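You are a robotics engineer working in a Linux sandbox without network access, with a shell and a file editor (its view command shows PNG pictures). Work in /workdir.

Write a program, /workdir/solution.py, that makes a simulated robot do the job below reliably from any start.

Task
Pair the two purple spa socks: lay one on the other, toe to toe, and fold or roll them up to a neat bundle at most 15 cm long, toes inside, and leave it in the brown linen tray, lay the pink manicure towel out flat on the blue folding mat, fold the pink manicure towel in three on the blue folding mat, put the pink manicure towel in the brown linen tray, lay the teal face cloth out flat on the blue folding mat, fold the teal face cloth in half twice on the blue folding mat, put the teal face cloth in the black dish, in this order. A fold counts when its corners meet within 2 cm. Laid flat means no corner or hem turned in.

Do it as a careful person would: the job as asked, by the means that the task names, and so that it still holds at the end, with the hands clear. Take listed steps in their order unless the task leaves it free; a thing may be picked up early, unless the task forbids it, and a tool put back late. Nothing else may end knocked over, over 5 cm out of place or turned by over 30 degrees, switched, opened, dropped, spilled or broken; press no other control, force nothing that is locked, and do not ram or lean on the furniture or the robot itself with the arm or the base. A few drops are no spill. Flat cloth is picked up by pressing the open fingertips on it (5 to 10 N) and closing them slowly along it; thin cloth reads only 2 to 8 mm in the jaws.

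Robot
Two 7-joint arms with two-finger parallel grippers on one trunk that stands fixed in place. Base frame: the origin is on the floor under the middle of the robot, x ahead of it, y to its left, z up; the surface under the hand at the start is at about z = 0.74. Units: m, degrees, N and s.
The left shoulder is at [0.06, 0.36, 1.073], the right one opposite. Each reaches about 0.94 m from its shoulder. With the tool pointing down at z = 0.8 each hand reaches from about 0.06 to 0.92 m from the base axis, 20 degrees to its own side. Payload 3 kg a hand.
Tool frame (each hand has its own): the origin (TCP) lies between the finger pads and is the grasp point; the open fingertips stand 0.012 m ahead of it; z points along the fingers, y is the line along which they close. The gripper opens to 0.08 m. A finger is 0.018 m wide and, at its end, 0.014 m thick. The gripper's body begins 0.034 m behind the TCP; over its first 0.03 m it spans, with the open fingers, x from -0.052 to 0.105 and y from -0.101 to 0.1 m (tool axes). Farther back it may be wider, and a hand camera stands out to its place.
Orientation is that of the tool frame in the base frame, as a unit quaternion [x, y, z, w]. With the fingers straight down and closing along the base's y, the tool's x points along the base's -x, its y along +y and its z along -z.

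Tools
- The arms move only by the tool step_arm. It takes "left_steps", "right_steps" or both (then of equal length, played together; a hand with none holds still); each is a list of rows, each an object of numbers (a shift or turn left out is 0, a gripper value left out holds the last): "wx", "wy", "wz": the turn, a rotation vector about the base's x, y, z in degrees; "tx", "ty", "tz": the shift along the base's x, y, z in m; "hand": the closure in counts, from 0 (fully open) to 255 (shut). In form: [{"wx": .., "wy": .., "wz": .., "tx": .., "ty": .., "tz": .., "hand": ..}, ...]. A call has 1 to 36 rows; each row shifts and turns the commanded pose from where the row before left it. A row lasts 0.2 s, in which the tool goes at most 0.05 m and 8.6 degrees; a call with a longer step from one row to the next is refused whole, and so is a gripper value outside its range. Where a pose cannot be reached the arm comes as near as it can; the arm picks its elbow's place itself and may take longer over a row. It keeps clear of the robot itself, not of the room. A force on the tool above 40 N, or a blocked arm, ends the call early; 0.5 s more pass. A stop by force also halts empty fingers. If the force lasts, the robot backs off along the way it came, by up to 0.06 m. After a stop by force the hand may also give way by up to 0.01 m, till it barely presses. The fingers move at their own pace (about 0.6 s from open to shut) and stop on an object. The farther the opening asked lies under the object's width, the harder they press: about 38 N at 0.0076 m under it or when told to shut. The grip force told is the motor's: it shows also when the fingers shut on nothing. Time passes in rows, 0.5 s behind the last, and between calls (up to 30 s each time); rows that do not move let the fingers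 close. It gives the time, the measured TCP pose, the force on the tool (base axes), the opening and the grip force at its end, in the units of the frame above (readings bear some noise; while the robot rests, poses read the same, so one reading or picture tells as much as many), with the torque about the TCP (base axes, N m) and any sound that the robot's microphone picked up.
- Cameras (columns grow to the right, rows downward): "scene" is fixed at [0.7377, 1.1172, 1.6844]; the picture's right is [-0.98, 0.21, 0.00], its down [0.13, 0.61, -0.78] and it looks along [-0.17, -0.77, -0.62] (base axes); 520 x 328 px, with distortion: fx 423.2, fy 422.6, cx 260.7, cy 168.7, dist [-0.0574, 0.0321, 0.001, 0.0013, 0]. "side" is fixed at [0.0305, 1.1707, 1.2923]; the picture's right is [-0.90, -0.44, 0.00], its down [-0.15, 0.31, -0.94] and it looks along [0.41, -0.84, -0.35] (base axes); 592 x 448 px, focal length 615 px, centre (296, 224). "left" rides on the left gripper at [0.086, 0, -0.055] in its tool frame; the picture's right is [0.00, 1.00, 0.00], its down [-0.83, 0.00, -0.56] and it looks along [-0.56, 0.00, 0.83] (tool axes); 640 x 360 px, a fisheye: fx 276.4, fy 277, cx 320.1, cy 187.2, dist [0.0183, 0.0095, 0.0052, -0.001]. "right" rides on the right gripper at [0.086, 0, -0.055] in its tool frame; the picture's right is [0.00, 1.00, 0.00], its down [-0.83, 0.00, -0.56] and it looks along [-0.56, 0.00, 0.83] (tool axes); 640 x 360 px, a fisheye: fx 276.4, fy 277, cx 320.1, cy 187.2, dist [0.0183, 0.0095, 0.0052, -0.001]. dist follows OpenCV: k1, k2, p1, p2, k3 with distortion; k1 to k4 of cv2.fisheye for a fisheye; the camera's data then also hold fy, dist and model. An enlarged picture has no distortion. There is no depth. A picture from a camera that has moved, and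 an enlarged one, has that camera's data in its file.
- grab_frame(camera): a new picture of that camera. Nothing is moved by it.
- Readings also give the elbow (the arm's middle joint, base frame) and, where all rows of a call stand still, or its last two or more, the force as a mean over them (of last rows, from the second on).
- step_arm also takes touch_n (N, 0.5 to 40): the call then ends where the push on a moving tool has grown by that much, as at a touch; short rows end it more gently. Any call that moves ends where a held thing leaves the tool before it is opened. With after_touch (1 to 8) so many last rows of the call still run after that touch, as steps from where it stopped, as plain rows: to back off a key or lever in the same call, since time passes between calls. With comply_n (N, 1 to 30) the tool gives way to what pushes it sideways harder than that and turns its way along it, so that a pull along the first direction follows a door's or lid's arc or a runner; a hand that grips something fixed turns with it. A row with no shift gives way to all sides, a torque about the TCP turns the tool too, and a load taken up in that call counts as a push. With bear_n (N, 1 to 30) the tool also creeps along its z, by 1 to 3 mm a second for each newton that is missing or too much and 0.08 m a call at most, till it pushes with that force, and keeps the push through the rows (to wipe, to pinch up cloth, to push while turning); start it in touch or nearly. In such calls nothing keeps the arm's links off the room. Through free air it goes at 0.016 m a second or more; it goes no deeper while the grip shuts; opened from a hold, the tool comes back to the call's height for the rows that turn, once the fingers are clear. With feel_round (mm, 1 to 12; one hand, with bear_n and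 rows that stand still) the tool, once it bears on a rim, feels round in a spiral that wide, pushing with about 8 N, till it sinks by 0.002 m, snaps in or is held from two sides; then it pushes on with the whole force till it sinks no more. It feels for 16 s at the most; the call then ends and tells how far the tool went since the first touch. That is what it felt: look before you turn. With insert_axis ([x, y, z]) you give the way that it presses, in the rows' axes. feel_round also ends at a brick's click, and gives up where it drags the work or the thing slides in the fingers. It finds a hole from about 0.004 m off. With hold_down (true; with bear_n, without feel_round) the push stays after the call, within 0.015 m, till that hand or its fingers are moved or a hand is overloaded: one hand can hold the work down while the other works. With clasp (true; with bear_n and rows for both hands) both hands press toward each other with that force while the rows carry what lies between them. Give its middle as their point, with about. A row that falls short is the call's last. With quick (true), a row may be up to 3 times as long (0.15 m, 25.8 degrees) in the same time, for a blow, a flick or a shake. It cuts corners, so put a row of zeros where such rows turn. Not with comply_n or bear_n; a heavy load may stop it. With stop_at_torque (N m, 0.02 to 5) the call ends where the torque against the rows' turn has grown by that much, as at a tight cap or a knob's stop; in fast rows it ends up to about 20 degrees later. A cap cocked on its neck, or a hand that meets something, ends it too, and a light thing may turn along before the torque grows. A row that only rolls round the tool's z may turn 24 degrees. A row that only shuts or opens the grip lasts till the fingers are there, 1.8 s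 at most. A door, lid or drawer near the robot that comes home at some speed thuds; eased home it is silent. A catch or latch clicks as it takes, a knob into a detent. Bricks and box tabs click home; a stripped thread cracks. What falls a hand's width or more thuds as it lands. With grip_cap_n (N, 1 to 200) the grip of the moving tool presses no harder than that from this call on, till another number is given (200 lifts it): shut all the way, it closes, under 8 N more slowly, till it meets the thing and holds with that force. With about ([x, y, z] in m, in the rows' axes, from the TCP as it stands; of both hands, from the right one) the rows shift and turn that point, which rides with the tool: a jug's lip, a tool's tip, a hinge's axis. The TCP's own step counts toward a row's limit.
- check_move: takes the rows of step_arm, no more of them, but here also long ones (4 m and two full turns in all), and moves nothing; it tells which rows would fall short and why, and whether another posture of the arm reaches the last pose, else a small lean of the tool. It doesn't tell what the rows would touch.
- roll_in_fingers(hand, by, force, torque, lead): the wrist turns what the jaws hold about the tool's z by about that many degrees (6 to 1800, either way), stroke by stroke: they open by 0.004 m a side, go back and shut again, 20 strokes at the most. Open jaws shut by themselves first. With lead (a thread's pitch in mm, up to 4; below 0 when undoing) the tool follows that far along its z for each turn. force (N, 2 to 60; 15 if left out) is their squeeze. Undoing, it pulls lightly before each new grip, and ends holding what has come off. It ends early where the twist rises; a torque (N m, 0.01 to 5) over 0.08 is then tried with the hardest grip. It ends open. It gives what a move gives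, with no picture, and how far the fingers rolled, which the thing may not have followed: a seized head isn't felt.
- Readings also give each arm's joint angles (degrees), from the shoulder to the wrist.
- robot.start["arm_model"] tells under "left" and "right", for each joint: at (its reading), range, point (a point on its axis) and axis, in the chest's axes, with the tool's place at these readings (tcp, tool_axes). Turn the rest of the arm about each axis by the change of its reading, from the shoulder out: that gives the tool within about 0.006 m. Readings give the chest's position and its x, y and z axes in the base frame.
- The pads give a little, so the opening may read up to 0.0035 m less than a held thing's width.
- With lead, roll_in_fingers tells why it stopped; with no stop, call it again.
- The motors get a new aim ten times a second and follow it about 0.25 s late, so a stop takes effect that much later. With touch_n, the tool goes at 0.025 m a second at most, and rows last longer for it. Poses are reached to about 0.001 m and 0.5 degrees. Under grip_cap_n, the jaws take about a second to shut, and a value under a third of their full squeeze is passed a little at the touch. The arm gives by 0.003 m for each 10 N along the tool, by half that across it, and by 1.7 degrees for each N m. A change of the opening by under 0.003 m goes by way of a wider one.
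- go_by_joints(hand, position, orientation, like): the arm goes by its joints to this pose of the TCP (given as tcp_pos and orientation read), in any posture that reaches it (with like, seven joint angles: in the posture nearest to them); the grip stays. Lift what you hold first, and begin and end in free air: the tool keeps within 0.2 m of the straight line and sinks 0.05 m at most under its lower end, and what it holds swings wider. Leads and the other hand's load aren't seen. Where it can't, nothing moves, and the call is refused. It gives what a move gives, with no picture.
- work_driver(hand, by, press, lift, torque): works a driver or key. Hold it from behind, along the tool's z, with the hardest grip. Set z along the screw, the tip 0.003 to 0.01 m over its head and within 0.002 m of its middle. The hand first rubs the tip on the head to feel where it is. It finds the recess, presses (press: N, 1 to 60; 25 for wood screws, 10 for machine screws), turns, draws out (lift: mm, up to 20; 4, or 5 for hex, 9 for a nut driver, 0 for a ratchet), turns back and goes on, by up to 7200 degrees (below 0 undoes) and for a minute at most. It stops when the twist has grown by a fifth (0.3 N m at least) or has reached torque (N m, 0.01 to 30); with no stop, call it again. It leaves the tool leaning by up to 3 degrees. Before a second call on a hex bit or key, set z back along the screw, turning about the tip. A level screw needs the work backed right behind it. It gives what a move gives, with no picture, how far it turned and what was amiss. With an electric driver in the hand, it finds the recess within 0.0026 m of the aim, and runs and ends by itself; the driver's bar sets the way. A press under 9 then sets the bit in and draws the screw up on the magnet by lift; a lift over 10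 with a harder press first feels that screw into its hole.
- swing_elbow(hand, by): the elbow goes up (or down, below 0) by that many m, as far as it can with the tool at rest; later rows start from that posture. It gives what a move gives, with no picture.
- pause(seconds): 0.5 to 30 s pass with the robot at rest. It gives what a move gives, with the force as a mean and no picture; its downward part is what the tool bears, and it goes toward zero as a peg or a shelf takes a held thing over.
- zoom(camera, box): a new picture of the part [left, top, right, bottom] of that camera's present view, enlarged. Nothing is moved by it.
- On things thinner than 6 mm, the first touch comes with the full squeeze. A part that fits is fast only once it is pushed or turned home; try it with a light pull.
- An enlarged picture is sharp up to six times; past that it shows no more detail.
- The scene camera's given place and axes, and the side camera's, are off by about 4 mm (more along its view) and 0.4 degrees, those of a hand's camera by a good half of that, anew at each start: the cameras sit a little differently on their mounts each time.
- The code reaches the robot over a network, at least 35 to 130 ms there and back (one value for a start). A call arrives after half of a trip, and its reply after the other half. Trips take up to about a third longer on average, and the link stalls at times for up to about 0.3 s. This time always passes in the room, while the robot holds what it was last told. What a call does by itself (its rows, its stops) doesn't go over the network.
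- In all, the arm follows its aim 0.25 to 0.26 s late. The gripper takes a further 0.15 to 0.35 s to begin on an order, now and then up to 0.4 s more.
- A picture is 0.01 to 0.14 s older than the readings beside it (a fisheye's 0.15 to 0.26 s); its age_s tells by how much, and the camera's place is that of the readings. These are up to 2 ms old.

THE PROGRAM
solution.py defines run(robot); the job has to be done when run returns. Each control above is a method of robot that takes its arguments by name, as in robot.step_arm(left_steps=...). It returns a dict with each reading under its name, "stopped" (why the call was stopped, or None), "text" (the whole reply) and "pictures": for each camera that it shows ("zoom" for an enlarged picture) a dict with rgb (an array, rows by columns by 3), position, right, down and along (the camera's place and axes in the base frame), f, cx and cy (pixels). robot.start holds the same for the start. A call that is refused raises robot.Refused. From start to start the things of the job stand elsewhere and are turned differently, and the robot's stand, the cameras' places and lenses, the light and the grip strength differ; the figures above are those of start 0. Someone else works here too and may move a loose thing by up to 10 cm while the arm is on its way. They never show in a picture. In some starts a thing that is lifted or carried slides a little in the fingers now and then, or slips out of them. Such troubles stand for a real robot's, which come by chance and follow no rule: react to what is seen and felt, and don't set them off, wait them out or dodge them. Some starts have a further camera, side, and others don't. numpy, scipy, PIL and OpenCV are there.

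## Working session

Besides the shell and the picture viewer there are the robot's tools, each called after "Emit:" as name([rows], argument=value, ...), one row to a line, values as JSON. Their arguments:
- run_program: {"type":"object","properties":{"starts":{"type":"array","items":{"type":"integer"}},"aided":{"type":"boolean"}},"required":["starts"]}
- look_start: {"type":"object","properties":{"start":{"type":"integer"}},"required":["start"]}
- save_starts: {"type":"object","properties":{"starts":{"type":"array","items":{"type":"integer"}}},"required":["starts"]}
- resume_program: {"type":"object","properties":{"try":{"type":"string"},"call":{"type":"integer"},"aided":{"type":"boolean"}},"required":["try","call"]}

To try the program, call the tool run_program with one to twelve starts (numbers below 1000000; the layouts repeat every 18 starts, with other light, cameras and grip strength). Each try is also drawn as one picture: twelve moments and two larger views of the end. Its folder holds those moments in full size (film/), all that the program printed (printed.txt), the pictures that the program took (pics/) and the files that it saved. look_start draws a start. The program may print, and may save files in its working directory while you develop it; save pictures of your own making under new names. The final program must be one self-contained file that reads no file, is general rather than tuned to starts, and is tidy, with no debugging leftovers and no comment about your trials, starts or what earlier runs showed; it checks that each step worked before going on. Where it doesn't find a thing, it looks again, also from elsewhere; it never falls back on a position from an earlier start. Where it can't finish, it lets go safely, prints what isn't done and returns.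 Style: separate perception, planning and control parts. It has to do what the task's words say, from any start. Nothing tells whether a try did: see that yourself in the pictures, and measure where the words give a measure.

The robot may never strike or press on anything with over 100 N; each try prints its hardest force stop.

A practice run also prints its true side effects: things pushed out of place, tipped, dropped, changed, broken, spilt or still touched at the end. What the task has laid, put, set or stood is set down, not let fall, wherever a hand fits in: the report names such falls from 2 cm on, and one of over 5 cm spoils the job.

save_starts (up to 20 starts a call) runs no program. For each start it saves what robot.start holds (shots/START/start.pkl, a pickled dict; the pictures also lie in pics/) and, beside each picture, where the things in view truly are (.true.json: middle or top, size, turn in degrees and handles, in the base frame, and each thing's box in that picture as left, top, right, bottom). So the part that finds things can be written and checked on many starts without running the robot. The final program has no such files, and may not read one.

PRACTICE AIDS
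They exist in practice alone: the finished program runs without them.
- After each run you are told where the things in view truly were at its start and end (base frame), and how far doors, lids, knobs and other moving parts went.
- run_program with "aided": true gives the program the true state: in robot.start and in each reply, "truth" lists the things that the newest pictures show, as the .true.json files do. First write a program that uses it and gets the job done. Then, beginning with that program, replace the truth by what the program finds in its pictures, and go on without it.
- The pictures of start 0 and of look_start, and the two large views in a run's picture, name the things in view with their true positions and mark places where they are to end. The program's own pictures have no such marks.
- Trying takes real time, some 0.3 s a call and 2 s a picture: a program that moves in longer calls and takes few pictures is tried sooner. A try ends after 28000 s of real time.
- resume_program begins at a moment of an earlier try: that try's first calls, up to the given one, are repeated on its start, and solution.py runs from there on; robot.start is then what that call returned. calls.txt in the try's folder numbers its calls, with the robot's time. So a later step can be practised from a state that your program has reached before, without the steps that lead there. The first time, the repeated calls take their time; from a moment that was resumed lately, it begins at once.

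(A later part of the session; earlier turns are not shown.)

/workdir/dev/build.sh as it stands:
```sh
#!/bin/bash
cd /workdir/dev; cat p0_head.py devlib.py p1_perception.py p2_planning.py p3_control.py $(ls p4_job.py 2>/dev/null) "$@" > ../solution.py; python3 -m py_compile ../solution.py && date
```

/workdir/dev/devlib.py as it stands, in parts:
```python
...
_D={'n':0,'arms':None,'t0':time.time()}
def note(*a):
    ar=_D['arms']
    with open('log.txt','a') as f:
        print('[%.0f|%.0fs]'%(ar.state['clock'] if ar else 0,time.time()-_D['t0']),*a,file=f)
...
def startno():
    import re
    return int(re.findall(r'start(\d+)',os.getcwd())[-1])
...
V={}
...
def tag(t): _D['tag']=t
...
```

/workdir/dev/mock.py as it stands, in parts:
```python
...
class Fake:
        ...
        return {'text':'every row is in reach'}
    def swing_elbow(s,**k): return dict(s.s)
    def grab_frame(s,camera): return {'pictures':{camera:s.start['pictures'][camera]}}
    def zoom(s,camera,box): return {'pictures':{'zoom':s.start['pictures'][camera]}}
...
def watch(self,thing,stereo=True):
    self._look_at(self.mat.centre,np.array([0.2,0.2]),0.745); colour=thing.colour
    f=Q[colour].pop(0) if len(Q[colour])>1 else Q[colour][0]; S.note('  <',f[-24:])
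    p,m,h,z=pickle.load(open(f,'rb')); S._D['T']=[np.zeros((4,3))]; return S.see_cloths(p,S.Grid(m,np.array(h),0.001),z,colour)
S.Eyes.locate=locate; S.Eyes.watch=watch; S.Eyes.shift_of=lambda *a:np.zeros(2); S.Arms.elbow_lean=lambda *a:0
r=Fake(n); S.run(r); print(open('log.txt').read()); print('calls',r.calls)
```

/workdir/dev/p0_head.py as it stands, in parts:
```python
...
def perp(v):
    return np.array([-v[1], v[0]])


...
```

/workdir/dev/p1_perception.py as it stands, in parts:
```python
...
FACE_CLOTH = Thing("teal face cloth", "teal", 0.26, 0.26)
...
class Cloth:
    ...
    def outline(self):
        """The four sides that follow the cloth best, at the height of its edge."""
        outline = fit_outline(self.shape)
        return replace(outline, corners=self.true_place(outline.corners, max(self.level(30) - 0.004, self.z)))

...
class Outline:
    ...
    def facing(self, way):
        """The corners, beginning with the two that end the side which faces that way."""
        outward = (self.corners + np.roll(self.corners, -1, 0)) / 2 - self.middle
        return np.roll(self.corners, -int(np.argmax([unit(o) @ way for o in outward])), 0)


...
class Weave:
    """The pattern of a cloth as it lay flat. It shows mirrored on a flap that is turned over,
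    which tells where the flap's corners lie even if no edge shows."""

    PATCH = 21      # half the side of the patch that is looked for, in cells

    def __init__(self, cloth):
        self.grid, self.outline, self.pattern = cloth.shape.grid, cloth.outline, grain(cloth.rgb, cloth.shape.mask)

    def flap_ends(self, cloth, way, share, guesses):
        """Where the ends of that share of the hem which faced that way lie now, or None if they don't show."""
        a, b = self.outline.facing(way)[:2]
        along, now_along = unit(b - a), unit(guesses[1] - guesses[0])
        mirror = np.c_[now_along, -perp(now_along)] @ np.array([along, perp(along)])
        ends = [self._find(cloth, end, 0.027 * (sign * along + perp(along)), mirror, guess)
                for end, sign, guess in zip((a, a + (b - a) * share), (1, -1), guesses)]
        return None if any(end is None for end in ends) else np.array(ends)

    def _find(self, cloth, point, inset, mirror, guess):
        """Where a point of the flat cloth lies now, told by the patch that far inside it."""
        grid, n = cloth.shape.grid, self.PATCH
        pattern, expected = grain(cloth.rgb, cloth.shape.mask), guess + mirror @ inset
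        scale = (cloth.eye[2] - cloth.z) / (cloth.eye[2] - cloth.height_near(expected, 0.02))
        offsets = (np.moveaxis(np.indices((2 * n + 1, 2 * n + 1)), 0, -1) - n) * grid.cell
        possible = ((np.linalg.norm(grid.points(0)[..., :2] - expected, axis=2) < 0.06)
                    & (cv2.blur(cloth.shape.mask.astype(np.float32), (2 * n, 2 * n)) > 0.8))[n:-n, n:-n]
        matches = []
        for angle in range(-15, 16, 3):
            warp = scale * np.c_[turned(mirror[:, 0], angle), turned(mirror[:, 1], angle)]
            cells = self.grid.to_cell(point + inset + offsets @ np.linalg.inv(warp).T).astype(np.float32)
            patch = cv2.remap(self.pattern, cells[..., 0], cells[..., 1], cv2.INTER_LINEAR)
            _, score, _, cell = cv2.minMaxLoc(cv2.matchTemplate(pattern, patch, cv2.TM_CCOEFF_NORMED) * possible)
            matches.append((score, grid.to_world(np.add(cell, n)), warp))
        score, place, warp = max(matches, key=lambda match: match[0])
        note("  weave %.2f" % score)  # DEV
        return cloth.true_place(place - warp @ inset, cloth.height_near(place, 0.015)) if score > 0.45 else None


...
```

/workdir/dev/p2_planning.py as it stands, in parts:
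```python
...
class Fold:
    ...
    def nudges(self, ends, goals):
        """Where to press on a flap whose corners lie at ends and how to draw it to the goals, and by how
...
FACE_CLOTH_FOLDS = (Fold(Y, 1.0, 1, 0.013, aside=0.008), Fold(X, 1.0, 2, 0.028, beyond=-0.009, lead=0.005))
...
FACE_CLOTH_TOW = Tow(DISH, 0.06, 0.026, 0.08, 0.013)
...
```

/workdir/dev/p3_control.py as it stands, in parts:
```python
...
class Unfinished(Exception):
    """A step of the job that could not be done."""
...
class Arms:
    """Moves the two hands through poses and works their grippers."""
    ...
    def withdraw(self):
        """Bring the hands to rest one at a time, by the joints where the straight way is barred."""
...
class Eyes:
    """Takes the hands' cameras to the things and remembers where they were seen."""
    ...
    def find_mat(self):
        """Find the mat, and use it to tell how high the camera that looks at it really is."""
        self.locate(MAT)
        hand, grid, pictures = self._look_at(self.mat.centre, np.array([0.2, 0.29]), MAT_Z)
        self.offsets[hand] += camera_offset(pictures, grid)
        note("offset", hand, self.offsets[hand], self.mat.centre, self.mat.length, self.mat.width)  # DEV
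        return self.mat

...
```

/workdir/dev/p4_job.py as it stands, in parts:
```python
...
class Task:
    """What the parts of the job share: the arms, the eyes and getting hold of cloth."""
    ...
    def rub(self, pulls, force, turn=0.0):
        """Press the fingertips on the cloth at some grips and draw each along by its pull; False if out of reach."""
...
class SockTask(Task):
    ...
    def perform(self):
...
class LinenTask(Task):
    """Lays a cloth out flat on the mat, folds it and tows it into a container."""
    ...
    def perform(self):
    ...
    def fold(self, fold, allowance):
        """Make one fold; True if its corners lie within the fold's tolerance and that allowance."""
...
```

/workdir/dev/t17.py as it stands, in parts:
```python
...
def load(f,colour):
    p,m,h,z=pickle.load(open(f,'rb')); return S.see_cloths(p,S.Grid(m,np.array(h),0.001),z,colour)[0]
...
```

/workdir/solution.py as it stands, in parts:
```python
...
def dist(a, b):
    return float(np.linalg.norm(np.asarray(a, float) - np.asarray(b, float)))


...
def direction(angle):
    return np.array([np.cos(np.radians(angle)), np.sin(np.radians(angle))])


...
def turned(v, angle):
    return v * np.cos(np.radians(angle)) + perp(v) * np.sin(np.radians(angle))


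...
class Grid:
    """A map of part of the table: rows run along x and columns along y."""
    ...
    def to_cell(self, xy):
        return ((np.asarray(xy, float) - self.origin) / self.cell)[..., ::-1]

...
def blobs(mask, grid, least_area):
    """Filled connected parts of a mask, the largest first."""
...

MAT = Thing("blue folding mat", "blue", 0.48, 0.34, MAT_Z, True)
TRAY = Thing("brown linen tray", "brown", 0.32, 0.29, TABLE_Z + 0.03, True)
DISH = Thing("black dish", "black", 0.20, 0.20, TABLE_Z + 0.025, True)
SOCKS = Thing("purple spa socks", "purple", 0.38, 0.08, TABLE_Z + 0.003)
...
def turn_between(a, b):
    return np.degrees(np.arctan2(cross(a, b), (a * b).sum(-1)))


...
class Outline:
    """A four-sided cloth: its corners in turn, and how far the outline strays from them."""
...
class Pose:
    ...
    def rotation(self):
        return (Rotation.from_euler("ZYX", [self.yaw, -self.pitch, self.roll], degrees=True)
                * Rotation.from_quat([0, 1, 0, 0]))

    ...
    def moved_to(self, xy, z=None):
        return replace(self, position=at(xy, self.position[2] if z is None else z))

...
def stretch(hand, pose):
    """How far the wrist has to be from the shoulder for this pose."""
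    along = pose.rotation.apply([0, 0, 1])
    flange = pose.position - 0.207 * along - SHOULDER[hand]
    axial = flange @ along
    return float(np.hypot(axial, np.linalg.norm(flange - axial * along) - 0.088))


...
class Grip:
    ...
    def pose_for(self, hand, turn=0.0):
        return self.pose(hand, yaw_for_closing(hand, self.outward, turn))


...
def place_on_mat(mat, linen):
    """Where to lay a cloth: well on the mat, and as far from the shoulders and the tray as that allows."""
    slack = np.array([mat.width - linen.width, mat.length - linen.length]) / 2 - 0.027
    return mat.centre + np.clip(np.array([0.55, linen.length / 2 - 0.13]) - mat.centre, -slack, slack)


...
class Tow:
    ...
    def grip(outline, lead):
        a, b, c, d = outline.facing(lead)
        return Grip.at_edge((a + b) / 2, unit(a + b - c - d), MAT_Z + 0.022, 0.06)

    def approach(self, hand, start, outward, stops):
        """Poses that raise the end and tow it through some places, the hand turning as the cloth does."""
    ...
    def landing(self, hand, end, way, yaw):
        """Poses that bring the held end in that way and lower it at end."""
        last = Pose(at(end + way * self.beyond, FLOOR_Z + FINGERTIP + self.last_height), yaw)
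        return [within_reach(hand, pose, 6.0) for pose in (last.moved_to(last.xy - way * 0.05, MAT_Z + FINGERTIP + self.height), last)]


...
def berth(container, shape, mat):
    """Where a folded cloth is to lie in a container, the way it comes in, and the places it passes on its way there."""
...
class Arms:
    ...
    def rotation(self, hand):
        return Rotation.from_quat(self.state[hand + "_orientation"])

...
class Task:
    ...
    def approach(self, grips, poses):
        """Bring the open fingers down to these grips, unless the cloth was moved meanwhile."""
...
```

View /workdir/v/a.png

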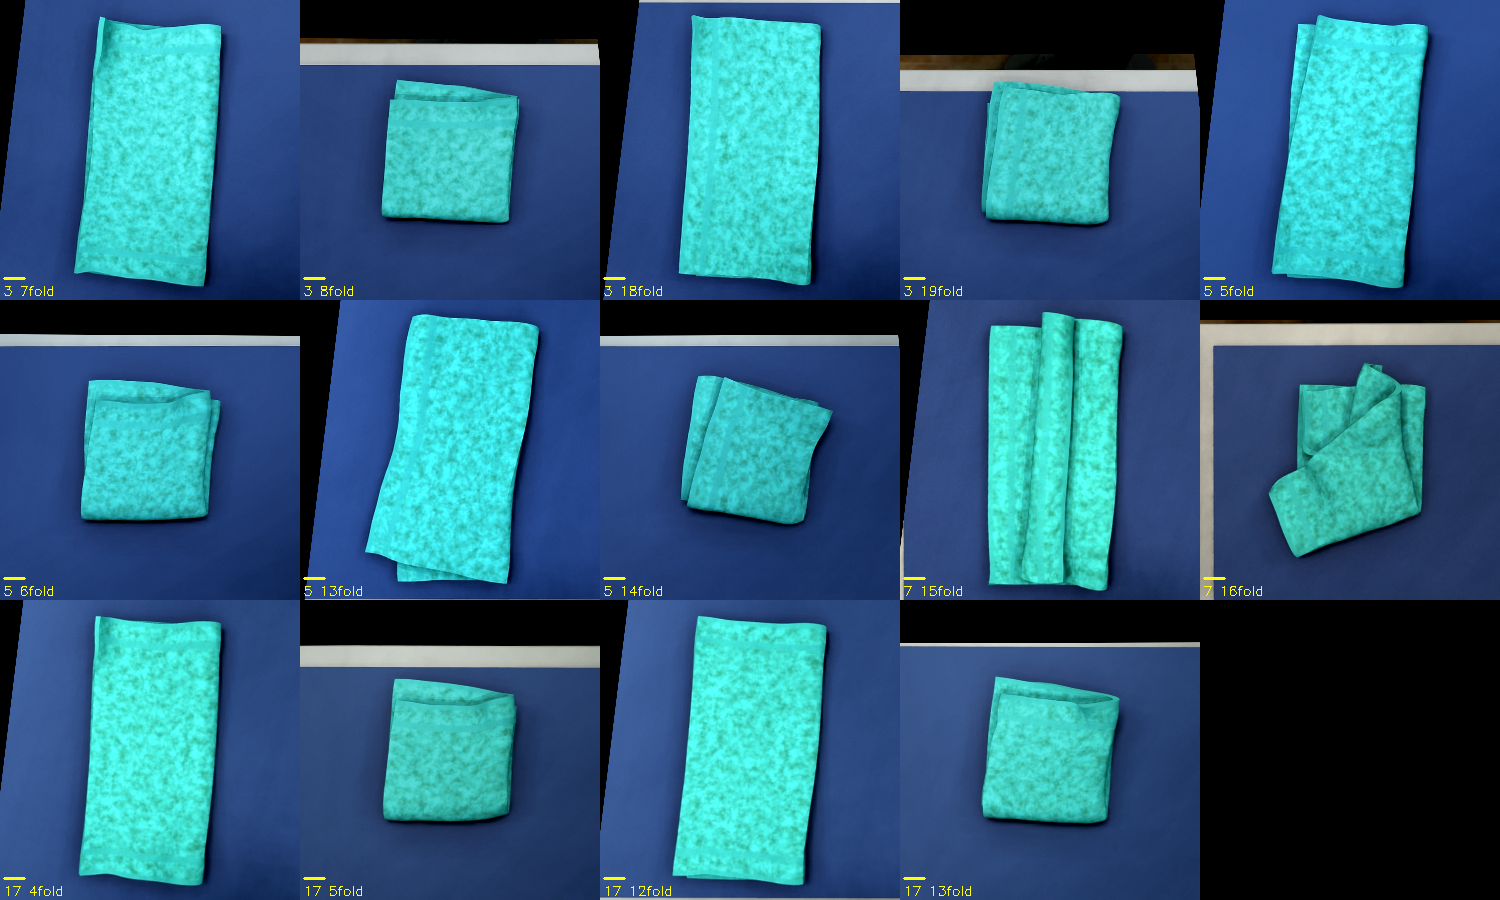

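```bash
cd /workdir/dev; python3 - <<'EOF'
def sub(f,a,b):
    s=open(f).read(); assert s.count(a)==1,(f,a,s.count(a)); open(f,'w').write(s.replace(a,b))
sub('p1_perception.py','''        ends = [self._find(cloth, end, 0.027 * (sign * along + perp(along)), mirror, guess)
                for end, sign, guess in zip((a, a + (b - a) * share), (1, -1), guesses)]
        return None if any(end is None for end in ends) else np.array(ends)
''','''        ends = []
        for end, sign, guess in zip((a, a + (b - a) * share), (1, -1), guesses):
            found = (self._find(cloth, end, sign * along * aside + perp(along) * deep, mirror, guess) for aside, deep in self.INSETS)
            ends.append(next((place for place in found if place is not None), None))
        return None if any(end is None for end in ends) else np.array(ends)
''')
sub('p1_perception.py','''    PATCH = 21      # half the side of the patch that is looked for, in cells
''','''    PATCH = 21      # half the side of the patch that is looked for, in cells
    INSETS = ((0.027, 0.027), (0.03, 0.048), (0.05, 0.03), (0.05, 0.055))
''')
sub('p1_perception.py','if score > 0.45 else None','if score > 0.5 else None')
EOF
./build.sh; python3 t17.py '014_*'
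```

```text
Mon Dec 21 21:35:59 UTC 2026
/014_start0 pink 17fold [[-6, -2], [5, 2]] ['0.75', '0.78'] mis 6 | [[-19, -1], [-4, -8]] ['0.82', '0.76'] mis 11 | 0.12s
/014_start1 teal 10fold [[15, 8], [-12, 1]] ['0.85', '0.69'] mis 9 | [[21, 12], [15, 5]] ['0.90', '0.68'] mis 10 | 0.08s
/014_start1 teal 19fold [[2, -11], [8, -13]] ['0.88', '0.82'] mis 8 | [[0, 1], [12, -8]] ['0.89', '0.73'] mis 17 | 0.11s
014_start13 teal 7fold [[-2, 2], [5, -11]] ['0.59', '0.74'] mis 9 | [[27, -9], [51, -17]] ['0.88', '0.82'] mis 15 | 0.11s
014_start15 teal 7fold [[11, 3], [-7, -2]] ['0.71', '0.77'] mis 5 | [[4, 7], [-1, 2]] ['0.82', '0.68'] mis 13 | 0.08s
014_start17 teal 4fold [[-4, -11], [0, -10]] ['0.76', '0.71'] mis 10 | [[5, 5], [0, -1]] ['0.90', '0.42', '0.42', '0.54'] mis 20 | 0.14s
014_start17 teal 12fold [[8, 7], [-4, 0]] ['0.74', '0.84'] mis 11 | [[5, 12], [0, 1]] ['0.72', '0.41', '0.41', '0.58'] mis 14 | 0.24s
/014_start2 pink 16fold [[3, 1], [-3, -5]] ['0.66', '0.78'] mis 7 | [[-13, 1], [-19, -5]] ['0.60', '0.71'] mis 8 | 0.11s
/014_start3 teal 7fold [[-3, -5], [1, -9]] ['0.78', '0.41', '0.53'] mis 5 | [[2, -3], [1, -7]] ['0.93', '0.74'] mis 14 | 0.11s
/014_start3 teal 18fold [[10, -5], [-1, -8]] ['0.83', '0.58'] mis 7 | [[24, 20], [17, 13]] ['0.84', '0.69'] mis 10 | 0.08s
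/014_start5 teal 5fold [[7, 2], [-28, -2]] ['0.81', '0.82'] mis 10 | None ['0.87', '0.42', '0.42', '0.32', '0.34'] mis 17 | 0.17s
/014_start5 teal 13fold [[38, 21], [-7, 4]] ['0.58', '0.82'] mis 14 | [[10, 24], [-8, 21]] ['0.46', '0.80', '0.33', '0.48', '0.42', '0.71'] mis 15 | 0.27s
/014_start7 teal 15fold None ['0.31', '0.32', '0.30', '0.34', '0.29', '0.31', '0.31', '0.30'] mis 14 | None ['0.36', '0.36', '0.38', '0.33', '0.30', '0.33', '0.30', '0.31'] mis 49 | 0.27s
/014_start9 teal 5fold [[-2, -7], [-3, -7]] ['0.83', '0.78'] mis 6 | [[23, 11], [17, 1]] ['0.80', '0.80'] mis 15 | 0.08s
/014_start9 teal 15fold [[4, 1], [-5, -3]] ['0.89', '0.58'] mis 6 | [[4, 1], [13, -10]] ['0.77', '0.60'] mis 18 | 0.07s
```

```bash
cd /workdir/dev; sed -i 's/INSETS = .*/INSETS = ((0.027, 0.027), (0.03, 0.048), (0.05, 0.03), (0.09, 0.035))/; s/if score > 0.5 else None/if score > 0.45 else None/' p1_perception.py
cat > r13.py <<'EOF'
_w=Task.watch
def _watch(self):
    if self.arms.state['clock']>V.get('cap',900): raise Unfinished('time cap')
    return _w(self)
Task.watch=_watch
_adj=LinenTask.adjust_flap
def _adjust(self,before,fold):
    probes=V.get('probes') or []
    if probes:
        goals=fold.goals(before); off=np.array(probes.pop(0))*1e-3; B=np.c_[-fold.way,perp(fold.way)]
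        e0=self.weave.flap_ends(self.cloths[0],fold.way,1/fold.layers,goals); o0=self.cloths[0].outline.facing(fold.way)
        if e0 is not None:
            note('FIRST',self.folds.index(fold),((e0-goals)@B*1000).round().tolist())
            pulls,turn=fold.nudges(e0,e0+B@off); self.rub(pulls,V.get('nudge',2.0),turn); tag('probed'); self.watch()
            e1=self.weave.flap_ends(self.cloths[0],fold.way,1/fold.layers,goals); o1=self.cloths[0].outline.facing(fold.way)
            note('PROBE',self.folds.index(fold),V.get('nudge',2.0),'asked',off*1000,'ends',None if e1 is None else ((e1-e0)@B*1000).round().tolist(),'outline',((o1-o0)@B*1000).round().tolist())
    return _adj(self,before,fold)
LinenTask.adjust_flap=_adjust
_tf=LinenTask.turn_flap
def _turn(self,outline,fold):
    V['spy']=V.get('spying') and fold.layers==2
    _tf(self,outline,fold); V['spy']=0
LinenTask.turn_flap=_turn
_run=run
def face_trial(robot,k):
    arms=Arms(robot); eyes=Eyes(robot,arms); eyes.find_mat()
    V.update(tol=0.04,cap=800,spying=1)
    for cycle in range(2):
        t=LinenTask(arms,eyes,FACE_CLOTH,FACE_CLOTH_FOLDS,FACE_CLOTH_TOW)
        V['bite2']=(0.06,0.045)[(k+cycle)%2]; V['nudge']=(2.0,1.0,3.5)[(k+cycle)%3]
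        P=[(12,0),(-12,0),(0,12),(0,-12)]; V['probes']=[P[(k+2*cycle)%4],P[(k+2*cycle+1)%4]]
        note('CYCLE',cycle,dict(V)); t.perform(); note('RESULT done',_D['T'])
        if arms.state['clock']>480: break
    arms.withdraw()
def run(robot):
    s=startno(); FACE=[1,3,5,9,13,15,17]
    try:
        if s in FACE: face_trial(robot,FACE.index(s))
        else: V.update(cap=900,tol=0.025); _run(robot)
    except Exception: note(traceback.format_exc())
    note('END')
EOF
./build.sh r13.py
python3 - <<'EOF'
def sub(f,a,b):
    s=open(f).read(); assert s.count(a)==1,(f,a,s.count(a)); open(f,'w').write(s.replace(a,b))
sub('mock.py','    def swing_elbow(s,**k): return dict(s.s)','    def swing_elbow(s,**k): return dict(s.s)\n    def go_by_joints(s,**k): return dict(s.s)')
EOF
python3 mock.py 0 014_start0 014_start9 | cut -c1-220 | tail -130
```

```text
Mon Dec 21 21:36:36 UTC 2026
[114|3s] pic 1 carried
[116|3s] down 0 [0.5085 0.    ]
[123|3s]   < 4_start0/d009_purple.pkl
[123|3s] bundle 1 0.11062480199455585 0.09529391637020918 0.11567863085659831 0.787190928965807 0.7960286259632559
[123|3s] clearance -0.3722208179975479
[131|3s] pinch {'right': (0.783, 0.009, 30, 7.0)}
[135|3s] pic 2 carried
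[137|3s] down 0 [ 0.3928 -0.4423]
[144|4s]   < 4_start0/d012_purple.pkl
[144|4s] bundle 1 0.11095359897834722 0.0947239480580326 0.11655591943734546 0.7961834018081427 0.8042630189687014
[144|4s] clearance 0.05637793402085649
[147|4s]   < 014_start0/d016_pink.pkl
[147|4s] flat? 0.245 [0.173 0.223 0.173 0.223] stray 1.0000 ridge 0.0329 base 0.7649 [88, 12, 13, 56, 20, 45, 13, 0]
[155|4s] pinch {'left': (0.7655, 0.009, 30, 7.0)}
[174|4s]   < 014_start0/d017_pink.pkl
[174|5s] flat? 0.454 [0.243 0.16  0.245 0.215] stray 0.0322 ridge 0.0264 base 0.7522 [72, 41, 8, 2, 2]
[182|5s] pinch {'left': (0.7855, 0.009, 30, 7.0), 'right': (0.765, 0.009, 30, 7.0)}
[191|5s] laying 0.346 -90 [1. 0.]
[205|5s]   < 014_start0/d018_pink.pkl
[205|5s] flat? 0.446 [0.244 0.158 0.239 0.215] stray 0.0334 ridge 0.0295 base 0.7523 [49, 27, 2, 24, 9]
[212|5s] pinch {'left': (0.7699, 0.009, 30, 7.0)}
[228|5s]   < 014_start0/d019_pink.pkl
[228|5s] flat? 0.873 [0.353 0.253 0.349 0.234] stray 0.0138 ridge 0.0201 base 0.7439 [89, 4, 1, 91]
[238|5s] pinch {'left': (0.7645, 0.009, 30, 7.0), 'right': (0.7645, 0.009, 30, 7.0)}
[245|5s] laying 0.363 -149 [-1. -0.]
[259|5s]   < 014_start0/d020_pink.pkl
[259|6s] flat? 0.932 [0.37  0.249 0.358 0.254] stray 0.0080 ridge 0.0162 base 0.7451 [93, 94, 84, 7]
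[269|6s] pinch {'left': (0.765, 0.009, 30, 7.0), 'right': (0.7645, 0.009, 30, 7.0)}
[276|6s] laying 0.363 -149 [-1. -0.]
[291|6s]   < 014_start0/d021_pink.pkl
[291|6s] flat? 0.943 [0.245 0.37  0.254 0.374] stray 0.0056 ridge 0.0058 base 0.7452 [90, 90, 94, 20]
[296|6s] rub {'left': (array([0.5672, 0.1559, 0.7645]), 3.0, array([ 0.035 , -0.0001])), 'right': (array([ 0.5663, -0.1578,  0.7645]), 3.0, array([ 0.035 , -0.0001]))} 0.0
[298|6s] rubbed {'left': (array([0.6022, 0.1558, 0.7645]), [0, 0, 3.0]), 'right': (array([ 0.6013, -0.1579,  0.7645]), [0, 0, 3.0])}
[305|6s]   < 014_start0/d022_pink.pkl
[305|7s] flat? 0.968 [0.255 0.377 0.25  0.379] stray 0.0029 ridge 0.0035 base 0.7438 [55, 93, 88, 67]
[305|7s] off place [0.0081 0.0045] 0.029371095363147498
[315|7s] pinch {'left': (0.7645, 0.009, 30, 7.0), 'right': (0.7645, 0.009, 30, 7.0)}
[328|7s]   < 014_start0/d023_pink.pkl
[328|7s]   weave 0.75
[328|7s]   weave 0.78
[328|7s] FLAP 0 [[-6.0, -2.0], [5.0, 2.0]] misfit 0.0064 [ 0.0064 -0.0009  0.005   0.0025] stray 0.0036 top 0.7501 0.7575
[337|7s] pinch {'left': (0.7645, 0.009, 30, 7.0), 'right': (0.7645, 0.009, 30, 7.0)}
[349|7s]   < 014_start0/d024_pink.pkl
[349|7s]   weave 0.82
[349|7s]   weave 0.76
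[349|7s] FLAP 1 [[-19.0, -1.0], [-4.0, -8.0]] misfit 0.0109 [ 0.0109 -0.0027  0.0027  0.0038] stray 0.0074 top 0.7574 0.7643
[357|8s] rub {'left': (array([ 0.5794, -0.0025,  0.784 ]), 2.0, array([0.0047, 0.0042])), 'right': (array([ 0.3759, -0.011 ,  0.784 ]), 2.0, array([0.0041, 0.0187]))} 0.0
[358|8s] rubbed {'left': (array([0.5841, 0.0017, 0.784 ]), [0, 0, 2.0]), 'right': (array([0.38  , 0.0076, 0.784 ]), [0, 0, 2.0])}
[367|8s]   < 014_start0/d027_pink.pkl
[367|8s]   weave 0.00
[367|8s]   weave 0.00
[367|8s]   weave 0.00
[367|8s]   weave 0.00
[367|8s]   weave 0.00
[367|8s]   weave 0.00
[367|8s]   weave 0.00
[367|8s]   weave 0.00
[367|8s] FLAP 1 None misfit 0.1431 [-0.1334  0.1411 -0.129   0.1431] stray 0.0085 top 0.7612 0.7785
[370|8s]   < 014_start0/d027_pink.pkl
[370|8s] flat? 0.360 [0.269 0.132 0.268 0.122] stray 0.0085 ridge 0.0194 base 0.7591 [29, 24, 0, 15, 21]
[379|8s] pinch {'right': (0.7766, 0.009, 30, 2.5)}
[397|8s]   < 014_start0/d027_pink.pkl
[397|9s] flat? 0.360 [0.269 0.132 0.268 0.122] stray 0.0085 ridge 0.0194 base 0.7591 [29, 24, 0, 15, 21]
[405|9s] pinch {'right': (0.7766, 0.009, 30, 2.5)}
[424|9s]   < 014_start0/d027_pink.pkl
[424|9s] flat? 0.360 [0.269 0.132 0.268 0.122] stray 0.0085 ridge 0.0194 base 0.7591 [29, 24, 0, 15, 21]
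[431|9s] pinch {'right': (0.7766, 0.009, 30, 2.5)}
[447|9s]   < 014_start0/d027_pink.pkl
[447|9s] flat? 0.360 [0.269 0.132 0.268 0.122] stray 0.0085 ridge 0.0194 base 0.7591 [29, 24, 0, 15, 21]
[455|9s] pinch {'right': (0.7766, 0.009, 30, 2.5)}
[472|9s]   < 014_start0/d027_pink.pkl
[472|9s] flat? 0.360 [0.269 0.132 0.268 0.122] stray 0.0085 ridge 0.0194 base 0.7591 [29, 24, 0, 15, 21]
[479|9s] pinch {'right': (0.7766, 0.009, 30, 2.5)}
[496|9s]   < 014_start0/d027_pink.pkl
[496|10s] flat? 0.360 [0.269 0.132 0.268 0.122] stray 0.0085 ridge 0.0194 base 0.7591 [29, 24, 0, 15, 21]
[503|10s] pinch {'right': (0.7766, 0.009, 30, 2.5)}
[521|10s]   < 014_start0/d027_pink.pkl
[521|10s] flat? 0.360 [0.269 0.132 0.268 0.122] stray 0.0085 ridge 0.0194 base 0.7591 [29, 24, 0, 15, 21]
[528|10s] pinch {'right': (0.7766, 0.009, 30, 2.5)}
[546|10s]   < 014_start0/d027_pink.pkl
[546|10s] flat? 0.360 [0.269 0.132 0.268 0.122] stray 0.0085 ridge 0.0194 base 0.7591 [29, 24, 0, 15, 21]
[554|10s] pinch {'right': (0.7766, 0.009, 30, 2.5)}
[572|10s]   < 014_start0/d027_pink.pkl
[572|10s] flat? 0.360 [0.269 0.132 0.268 0.122] stray 0.0085 ridge 0.0194 base 0.7591 [29, 24, 0, 15, 21]
[579|10s] pinch {'right': (0.7766, 0.009, 30, 2.5)}
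[595|10s]   < 014_start0/d027_pink.pkl
[595|11s] flat? 0.360 [0.269 0.132 0.268 0.122] stray 0.0085 ridge 0.0194 base 0.7591 [29, 24, 0, 15, 21]
[602|11s] pinch {'right': (0.7766, 0.009, 30, 2.5)}
[618|11s]   < 014_start0/d027_pink.pkl
[618|11s] flat? 0.360 [0.269 0.132 0.268 0.122] stray 0.0085 ridge 0.0194 base 0.7591 [29, 24, 0, 15, 21]
[625|11s] pinch {'right': (0.7766, 0.009, 30, 2.5)}
[642|11s]   < 014_start0/d027_pink.pkl
[642|11s] flat? 0.360 [0.269 0.132 0.268 0.122] stray 0.0085 ridge 0.0194 base 0.7591 [29, 24, 0, 15, 21]
[649|11s] pinch {'right': (0.7766, 0.009, 30, 2.5)}
[668|11s]   < 014_start0/d027_pink.pkl
[668|12s] flat? 0.360 [0.269 0.132 0.268 0.122] stray 0.0085 ridge 0.0194 base 0.7591 [29, 24, 0, 15, 21]
[676|12s] pinch {'right': (0.7766, 0.009, 30, 2.5)}
[694|12s]   < 014_start0/d027_pink.pkl
[694|12s] flat? 0.360 [0.269 0.132 0.268 0.122] stray 0.0085 ridge 0.0194 base 0.7591 [29, 24, 0, 15, 21]
[701|12s] pinch {'right': (0.7766, 0.009, 30, 2.5)}
[717|12s]   < 014_start0/d027_pink.pkl
[717|12s] flat? 0.360 [0.269 0.132 0.268 0.122] stray 0.0085 ridge 0.0194 base 0.7591 [29, 24, 0, 15, 21]
[724|12s] pinch {'right': (0.7766, 0.009, 30, 2.5)}
[740|12s]   < 014_start0/d027_pink.pkl
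[740|12s] flat? 0.360 [0.269 0.132 0.268 0.122] stray 0.0085 ridge 0.0194 base 0.7591 [29, 24, 0, 15, 21]
[747|12s] pinch {'right': (0.7766, 0.009, 30, 2.5)}
[763|12s]   < 014_start0/d027_pink.pkl
[763|12s] flat? 0.360 [0.269 0.132 0.268 0.122] stray 0.0085 ridge 0.0194 base 0.7591 [29, 24, 0, 15, 21]
[771|13s] pinch {'right': (0.7766, 0.009, 30, 2.5)}
[787|13s]   < 014_start0/d027_pink.pkl
[787|13s] flat? 0.360 [0.269 0.132 0.268 0.122] stray 0.0085 ridge 0.0194 base 0.7591 [29, 24, 0, 15, 21]
[794|13s] pinch {'right': (0.7766, 0.009, 30, 2.5)}
[811|13s]   < 014_start0/d027_pink.pkl
[811|13s] flat? 0.360 [0.269 0.132 0.268 0.122] stray 0.0085 ridge 0.0194 base 0.7591 [29, 24, 0, 15, 21]
[818|13s] pinch {'right': (0.7766, 0.009, 30, 2.5)}
[834|13s]   < 014_start0/d027_pink.pkl
[834|13s] flat? 0.360 [0.269 0.132 0.268 0.122] stray 0.0085 ridge 0.0194 base 0.7591 [29, 24, 0, 15, 21]
[841|13s] pinch {'right': (0.7766, 0.009, 30, 2.5)}
[857|13s]   < 014_start0/d027_pink.pkl
[857|13s] flat? 0.360 [0.269 0.132 0.268 0.122] stray 0.0085 ridge 0.0194 base 0.7591 [29, 24, 0, 15, 21]
[864|14s] pinch {'right': (0.7766, 0.009, 30, 2.5)}
[881|14s]   < 014_start0/d027_pink.pkl
[881|14s] flat? 0.360 [0.269 0.132 0.268 0.122] stray 0.0085 ridge 0.0194 base 0.7591 [29, 24, 0, 15, 21]
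[888|14s] pinch {'right': (0.7766, 0.009, 30, 2.5)}
[906|14s]   < 014_start0/d027_pink.pkl
[906|14s] flat? 0.360 [0.269 0.132 0.268 0.122] stray 0.0085 ridge 0.0194 base 0.7591 [29, 24, 0, 15, 21]
[913|14s] pinch {'right': (0.7766, 0.009, 30, 2.5)}
[927|14s] END

calls 420
```

```bash
cd /workdir/dev; sed -i 's/^r=Fake(n); S.run(r)/if os.environ.get("NOADJ"): S.LinenTask.adjust_flap=lambda *a:0\nr=Fake(n); S.run(r)/' mock.py
NOADJ=1 python3 mock.py 0 014_start0 014_start9 | cut -c1-200 | awk '/d024_pink/{p=1} p' | head -50; echo ....; python3 mock.py 9 014_start9 | cut -c1-260 | grep -v weave | head -60;  python3 mock2.py 3 60 | cut -c1-200 | tail -20
```

```text
[349|7s]   < 014_start0/d024_pink.pkl
[349|7s] clearance -0.3917468287675977
[356|7s] pinch {'right': (0.783, 0.009, 30, 7.0)}
[361|7s] pic 3 carried
[372|7s]   < 014_start0/d027_pink.pkl
[372|8s] stowed [-0.0032  0.0031  0.0044  0.0027] stray 0.0085 off [0.0019 0.002 ]
[372|8s] pic 4 stowed_s
[372|8s] clearance 0.01288080938861852
[376|8s]   < 014_start9/d002_teal.pkl
[376|8s] flat? 0.350 [0.172 0.16  0.107 0.198] stray 0.0226 ridge 0.0424 base 0.7525 [0, 52, 99, 0, 8, 6, 1]
[383|8s] pinch {'left': (0.765, 0.009, 30, 7.0)}
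[398|8s]   < 014_start9/d003_teal.pkl
[398|8s] flat? 0.364 [0.166 0.171 0.115 0.209] stray 0.0258 ridge 0.0417 base 0.7511 [0, 99, 46, 3, 0, 7, 1]
[406|8s] pinch {'left': (0.7645, 0.009, 30, 7.0)}
[421|8s]   < 014_start9/d004_teal.pkl
[421|9s] flat? 0.635 [0.254 0.269 0.117 0.239] stray 0.0148 ridge 0.0329 base 0.7490 [91, 58, 2]
[430|9s] pinch {'left': (0.78, 0.009, 30, 7.0), 'right': (0.7673, 0.009, 30, 7.0)}
[434|9s] laying 0.246 -54 [1. 0.]
[448|9s]   < 014_start9/d005_teal.pkl
[448|9s] flat? 0.960 [0.248 0.256 0.261 0.252] stray 0.0076 ridge 0.0099 base 0.7479 [91, 89, 82, 14]
[454|9s] rub {'left': (array([0.3664, 0.1187, 0.7645]), 3.0, array([-0.035 ,  0.0017])), 'right': (array([ 0.3532, -0.0773,  0.7645]), 3.0, array([-0.035 ,  0.0017]))} 0.0
[456|9s] rubbed {'left': (array([0.3314, 0.1203, 0.7645]), [0, 0, 3.0]), 'right': (array([ 0.3182, -0.0756,  0.7645]), [0, 0, 3.0])}
[463|9s]   < 014_start9/d006_teal.pkl
[463|9s] flat? 0.992 [0.261 0.256 0.261 0.257] stray 0.0029 ridge 0.0033 base 0.7479 [94, 92, 65, 78]
[463|9s] off place [ 0.0616 -0.0164] -0.019775937098531843
[469|9s] rub {'left': (array([0.5236, 0.1102, 0.7645]), 3.0, array([ 0.0615, -0.0033])), 'right': (array([ 0.5129, -0.087 ,  0.7645]), 3.0, array([ 0.0615, -0.0033]))} 0.0
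[471|9s] rubbed {'left': (array([0.585 , 0.1069, 0.7645]), [0, 0, 3.0]), 'right': (array([ 0.5744, -0.0903,  0.7645]), [0, 0, 3.0])}
[478|9s]   < 014_start9/d007_teal.pkl
[478|10s] flat? 0.517 [0.267 0.13  0.261 0.131] stray 0.0026 ridge 0.0101 base 0.7539 [49, 47, 31, 38]
[485|10s] pinch {'left': (0.7718, 0.009, 30, 2.5)}
[505|10s]   < 014_start9/d008_teal.pkl
[505|10s] flat? 0.284 [0.134 0.126 0.146 0.128] stray 0.0066 ridge 0.0116 base 0.7664 [29, 29, 15, 2]
[511|10s] pinch {'left': (0.7834, 0.009, 30, 2.5)}
[525|10s]   < 014_start9/d009_teal.pkl
[525|10s] flat? 0.269 [0.124 0.129 0.135 0.128] stray 0.0053 ridge 0.0153 base 0.7658 [34, 24, 2, 13]
[531|10s] pinch {'left': (0.7819, 0.009, 30, 2.5)}
[545|10s]   < 014_start9/d010_teal.pkl
[545|10s] flat? 0.273 [0.123 0.127 0.134 0.127] stray 0.0051 ridge 0.0156 base 0.7670 [34, 3, 28, 14]
[553|10s] pinch {'left': (0.7833, 0.009, 30, 2.5)}
[570|10s]   < 014_start9/d011_teal.pkl
[570|10s] flat? 0.275 [0.124 0.13  0.135 0.127] stray 0.0051 ridge 0.0134 base 0.7662 [34, 24, 2, 12]
[576|11s] pinch {'left': (0.7829, 0.009, 30, 2.5)}
[590|11s]   < 014_start9/d012_teal.pkl
[590|11s] flat? 0.482 [0.166 0.134 0.261 0.222] stray 0.0410 ridge 0.0230 base 0.7556 [94, 34, 18, 42]
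[597|11s] pinch {'left': (0.7698, 0.009, 30, 7.0), 'right': (0.7772, 0.009, 30, 7.0)}
[603|11s] laying 0.242 -90 [1. 0.]
[617|11s]   < 014_start9/d013_teal.pkl
[617|12s] flat? 0.753 [0.154 0.279 0.282 0.22 ] stray 0.0135 ridge 0.0189 base 0.7461 [95, 84, 11, 7, 1]
[625|12s] pinch {'left': (0.7652, 0.009, 30, 7.0), 'right': (0.7654, 0.009, 30, 7.0)}
[628|12s] laying 0.247 -90 [-1. -0.]
....
[4|0s] offset left 0.0 [ 0.4275 -0.03  ] 0.471 0.3360000000000001
[4|0s] CYCLE 0 {'tol': 0.04, 'cap': 800, 'spying': 1, 'bite2': 0.045, 'nudge': 2.0, 'probes': [(0, -12), (12, 0)]}
[7|0s]   < 014_start9/d002_teal.pkl
[7|1s] flat? 0.350 [0.172 0.16  0.107 0.198] stray 0.0226 ridge 0.0424 base 0.7525 [0, 52, 99, 0, 8, 6, 1]
[15|1s] pinch {'left': (0.765, 0.009, 30, 7.0)}
[30|1s]   < 014_start9/d003_teal.pkl
[30|1s] flat? 0.364 [0.166 0.171 0.115 0.209] stray 0.0258 ridge 0.0417 base 0.7511 [0, 99, 46, 3, 0, 7, 1]
[38|1s] pinch {'left': (0.7645, 0.009, 30, 7.0)}
[53|1s]   < 014_start9/d004_teal.pkl
[53|2s] flat? 0.635 [0.254 0.269 0.117 0.239] stray 0.0148 ridge 0.0329 base 0.7490 [91, 58, 2]
[62|2s] pinch {'left': (0.78, 0.009, 30, 7.0), 'right': (0.7673, 0.009, 30, 7.0)}
[66|2s] laying 0.246 -54 [1. 0.]
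[80|2s]   < 014_start9/d005_teal.pkl
[80|2s] flat? 0.960 [0.248 0.256 0.261 0.252] stray 0.0076 ridge 0.0099 base 0.7479 [91, 89, 82, 14]
[86|2s] rub {'left': (array([0.3664, 0.1187, 0.7645]), 3.0, array([-0.035 ,  0.0017])), 'right': (array([ 0.3532, -0.0773,  0.7645]), 3.0, array([-0.035 ,  0.0017]))} 0.0
[88|2s] rubbed {'left': (array([0.3314, 0.1203, 0.7645]), [0, 0, 3.0]), 'right': (array([ 0.3182, -0.0756,  0.7645]), [0, 0, 3.0])}
[95|2s]   < 014_start9/d006_teal.pkl
[95|2s] flat? 0.992 [0.261 0.256 0.261 0.257] stray 0.0029 ridge 0.0033 base 0.7479 [94, 92, 65, 78]
[95|2s] off place [ 0.0106 -0.0164] 0.030389566855498762
[104|2s] pinch {'left': (0.7645, 0.009, 30, 7.0), 'right': (0.7645, 0.009, 30, 7.0)}
[118|3s]   < 014_start9/d007_teal.pkl
[118|3s] FIRST 0 [[-2.0, -7.0], [-3.0, -7.0]]
[125|3s] rub {'left': (array([ 0.3174, -0.0575,  0.774 ]), 2.0, array([ 0.012, -0.   ])), 'right': (array([ 0.5276, -0.0701,  0.774 ]), 2.0, array([ 0.012, -0.   ]))} 0.0
[126|3s] rubbed {'left': (array([ 0.3294, -0.0575,  0.774 ]), [0, 0, 2.0]), 'right': (array([ 0.5396, -0.0701,  0.774 ]), [0, 0, 2.0])}
[134|3s]   < 014_start9/d008_teal.pkl
[134|4s] PROBE 0 2.0 asked [  0. -12.] ends None outline [[-6.0, 145.0], [-3.0, 12.0], [-9.0, 24.0], [-9.0, 139.0]]
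[134|4s] FLAP 0 None misfit 0.1272 [-0.1272 -0.0023 -0.1151 -0.001 ] stray 0.0066 top 0.7693 0.7780
[137|4s]   < 014_start9/d009_teal.pkl
[137|4s] flat? 0.269 [0.124 0.129 0.135 0.128] stray 0.0053 ridge 0.0153 base 0.7658 [34, 24, 2, 13]
[144|4s] pinch {'left': (0.7819, 0.009, 30, 2.5)}
[164|4s]   < 014_start9/d010_teal.pkl
[164|4s] flat? 0.273 [0.123 0.127 0.134 0.127] stray 0.0051 ridge 0.0156 base 0.7670 [34, 3, 28, 14]
[170|4s] pinch {'left': (0.7833, 0.009, 30, 2.5)}
[184|4s]   < 014_start9/d011_teal.pkl
[184|5s] flat? 0.275 [0.124 0.13  0.135 0.127] stray 0.0051 ridge 0.0134 base 0.7662 [34, 24, 2, 12]
[190|5s] pinch {'left': (0.7829, 0.009, 30, 2.5)}
[204|5s]   < 014_start9/d012_teal.pkl
[204|5s] flat? 0.482 [0.166 0.134 0.261 0.222] stray 0.0410 ridge 0.0230 base 0.7556 [94, 34, 18, 42]
[212|5s] pinch {'left': (0.7698, 0.009, 30, 7.0), 'right': (0.7772, 0.009, 30, 7.0)}
[217|5s] laying 0.242 -90 [1. 0.]
[231|5s]   < 014_start9/d013_teal.pkl
[231|6s] flat? 0.753 [0.154 0.279 0.282 0.22 ] stray 0.0135 ridge 0.0189 base 0.7461 [95, 84, 11, 7, 1]
[239|6s] pinch {'left': (0.7652, 0.009, 30, 7.0), 'right': (0.7654, 0.009, 30, 7.0)}
[242|6s] laying 0.247 -90 [-1. -0.]
[256|6s]   < 014_start9/d014_teal.pkl
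[256|6s] flat? 0.950 [0.249 0.251 0.257 0.257] stray 0.0066 ridge 0.0082 base 0.7473 [65, 66, 94, 36]
[262|6s] rub {'left': (array([0.5215, 0.0942, 0.7645]), 3.0, array([ 0.035 , -0.0008])), 'right': (array([ 0.5278, -0.1023,  0.7645]), 3.0, array([ 0.035 , -0.0008]))} 0.0
[264|6s] rubbed {'left': (array([0.5565, 0.0935, 0.7645]), [0, 0, 3.0]), 'right': (array([ 0.5628, -0.1031,  0.7645]), [0, 0, 3.0])}
[270|6s]   < 014_start9/d015_teal.pkl
[270|7s] flat? 0.985 [0.254 0.26  0.258 0.26 ] stray 0.0034 ridge 0.0030 base 0.7468 [89, 97, 90, 92]
[270|7s] off place [-0.0204  0.0038] 0.0049752092080740384
[280|7s] pinch {'left': (0.7645, 0.009, 30, 7.0), 'right': (0.7645, 0.009, 30, 7.0)}
[293|7s]   < 014_start9/d016_teal.pkl
[293|7s] FIRST 0 [[4.0, 1.0], [-5.0, -3.0]]
[300|7s] rub {'left': (array([ 0.3524, -0.0821,  0.774 ]), 2.0, array([-0.   , -0.012])), 'right': (array([ 0.558 , -0.0896,  0.774 ]), 2.0, array([-0.   , -0.012]))} 0.0
[301|7s] rubbed {'left': (array([ 0.3524, -0.0941,  0.774 ]), [0, 0, 2.0]), 'right': (array([ 0.558 , -0.1016,  0.774 ]), [0, 0, 2.0])}
[309|7s]   < 014_start9/d017_teal.pkl
[309|8s] PROBE 0 2.0 asked [12.  0.] ends None outline [[-3.0, 145.0], [3.0, 9.0], [1.0, 19.0], [-6.0, 132.0]]
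[309|8s] FLAP 0 None misfit 0.1306 [-0.1306 -0.0023 -0.1118  0.0025] stray 0.0046 top 0.7691 0.7804
[313|8s]   < 014_start9/d018_teal.pkl
    ~~~~~~~~~~~^^^^^^^^^^^^^^^^^^^^^^^^^^^^^^^^^^^^^^^^^^^^^^^^^^^^^^^^^^^^^^^^^^^^^^^^^^^^^^^^^^^^^^^^^^^^^^^^^
  File "/workdir/solution.py", line 1820, in unfurl
    self.arms.slip_off([hand], way)
    ~~~~~~~~~~~~~~~~~~^^^^^^^^^^^^^
  File "/workdir/solution.py", line 1369, in slip_off
    self.work_jaws(dict.fromkeys(hands, opening), dict.fromkeys(hands, at(way * by, 0)), 5)
    ~~~~~~~~~~~~~~^^^^^^^^^^^^^^^^^^^^^^^^^^^^^^^^^^^^^^^^^^^^^^^^^^^^^^^^^^^^^^^^^^^^^^^^^
  File "/workdir/solution.py", line 1303, in work_jaws
    return self._step(steps, **options)
           ~~~~~~~~~~^^^^^^^^^^^^^^^^^^
  File "/workdir/solution.py", line 1205, in _step
    reply = self.robot.step_arm(**{hand + "_steps": r for hand, r in rows.items()}, **options)
  File "/workdir/dev/mock2.py", line 35, in st
    if s.s['clock']>float(sys.argv[2]): raise RuntimeError('mock end')
                                        ^^^^^^^^^^^^^^^^^^^^^^^^^^^^^^
RuntimeError: mock end

[61|4s] END

calls 25
```

```bash
cd /workdir/dev; cat > t18.py <<'EOF'
import sys,glob,json,numpy as np,cv2,pickle
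sys.path.insert(0,'/workdir'); import solution as S
from solution import *
S.note=lambda *a:None
G=Grid((0.6,-0.25),np.array([0.42,0.48]),0.003); ims=[]
def rect(c,l,w,a):
    u=direction(a); P=np.array([c+u*l/2*i+perp(u)*w/2*j for i,j in ((1,1),(-1,1),(-1,-1),(1,-1))]); m=np.zeros(G.shape,np.uint8); cv2.fillPoly(m,[np.int32(np.round(G.to_cell(P)))],1); return blobs(m,G,0.001)[0]
for s in range(18):
    T={}
    for f in glob.glob('/workdir/shots/%d/pics/*.true.json'%s):
        j=json.load(open(f)); j=j if isinstance(j,list) else j.get('things') or j.get('truth')
        for t in j: T[t['name']]=t
    if s==0: print(T['black dish'])
    def sh(n):
        t=T[n]; c=np.array(t.get('middle') or t.get('top'))[:2]; return rect(c,t['size'][0],t['size'][1],t['turn'])
    mat,tray,dish=sh('blue folding mat'),sh('brown linen tray'),sh('black dish')
    im=np.full(G.shape+(3,),230,np.uint8); im[mat.mask>0]=(90,110,200); im[tray.mask>0]=(150,100,50); im[dish.mask>0]=(40,40,40)
    p=place_on_mat(mat,FACE_CLOTH); o=Outline(np.array([p+[0,-0.13],p+[0,0],p+[-0.13,0],p+[-0.13,-0.13]]),0)
    goal,way,stops=berth(DISH,dish,mat); tow=FACE_CLOTH_TOW; g=tow.grip(o,X); turn=turn_between(g.outward,way); st=g.pose_for('right',turn); st=st.moved_to(g.point)
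    path=tow.approach('right',st,g.outward,stops)+tow.landing('right',goal+way*dist(g.point,o.middle),way,st.yaw+turn)
    for q in path[::2]+path[-1:]:
        u=turned(g.outward,q.yaw-st.yaw); P=np.array([q.xy+u*a+perp(u)*b for a,b in ((0.02,0.065),(-0.085,0.065),(-0.085,-0.065),(0.02,-0.065))]); cv2.polylines(im,[np.int32(G.to_cell(P))],True,(0,200,170),1)
    cv2.polylines(im,[np.int32(G.to_cell(np.array([q.xy for q in path])))],False,(255,0,0),1)
    body=max((q.position+q.rotation.apply([a,b,-0.05]))[0] for q in path for a in (-0.052,0.105) for b in (-0.1,0.1))
    print(s,'turn %.0f yaw %.0f..%.0f stretch %.2f..%.2f pitch %.0f wall gap %.3f'%(turn,st.yaw,path[-1].yaw,min(stretch('right',q) for q in path),max(stretch('right',q) for q in path),max(q.pitch for q in path),mat.centre[0]+0.52-body),'last yaw step %.0f'%(path[-2].yaw-path[-3].yaw))
    cv2.putText(im,str(s),(5,15),0,0.5,(0,0,0),1); ims.append(im)
cv2.imwrite('/workdir/v/a.png',np.vstack([np.hstack(ims[i:i+6]) for i in range(0,18,6)])[...,::-1])
EOF
python3 t18.py
```

```text
{'name': 'black dish', 'centre': [0.798, -0.37, 0.752], 'size': [0.2, 0.2, 0.025], 'yaw': 60.0, 'tilt': 0, 'foot_top_z': [0.74, 0.765], 'box': [50, 180, 126, 270]}Traceback (most recent call last):
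  File "/workdir/dev/t18.py", line 16, in <module>
    mat,tray,dish=sh('blue folding mat'),sh('brown linen tray'),sh('black dish')
                  ~~^^^^^^^^^^^^^^^^^^^^
  File "/workdir/dev/t18.py", line 15, in sh
    t=T[n]; c=np.array(t.get('middle') or t.get('top'))[:2]; return rect(c,t['size'][0],t['size'][1],t['turn'])
                                                                                                     ~^^^^^^^^
KeyError: 'turn'
```

```bash
cd /workdir/dev; sed -i "s/t.get('middle') or t.get('top')/t['centre']/; s/t\['turn'\]/t['yaw']/" t18.py; python3 t18.py
```

```text
{'name': 'black dish', 'centre': [0.798, -0.37, 0.752], 'size': [0.2, 0.2, 0.025], 'yaw': 60.0, 'tilt': 0, 'foot_top_z': [0.74, 0.765], 'box': [50, 180, 126, 270]}Traceback (most recent call last):
  File "/workdir/dev/t18.py", line 16, in <module>
    mat,tray,dish=sh('blue folding mat'),sh('brown linen tray'),sh('black dish')
                  ~~^^^^^^^^^^^^^^^^^^^^
  File "/workdir/dev/t18.py", line 15, in sh
    t=T[n]; c=np.array(t['centre'])[:2]; return rect(c,t['size'][0],t['size'][1],t['yaw'])
                       ~^^^^^^^^^^
KeyError: 'centre'
```

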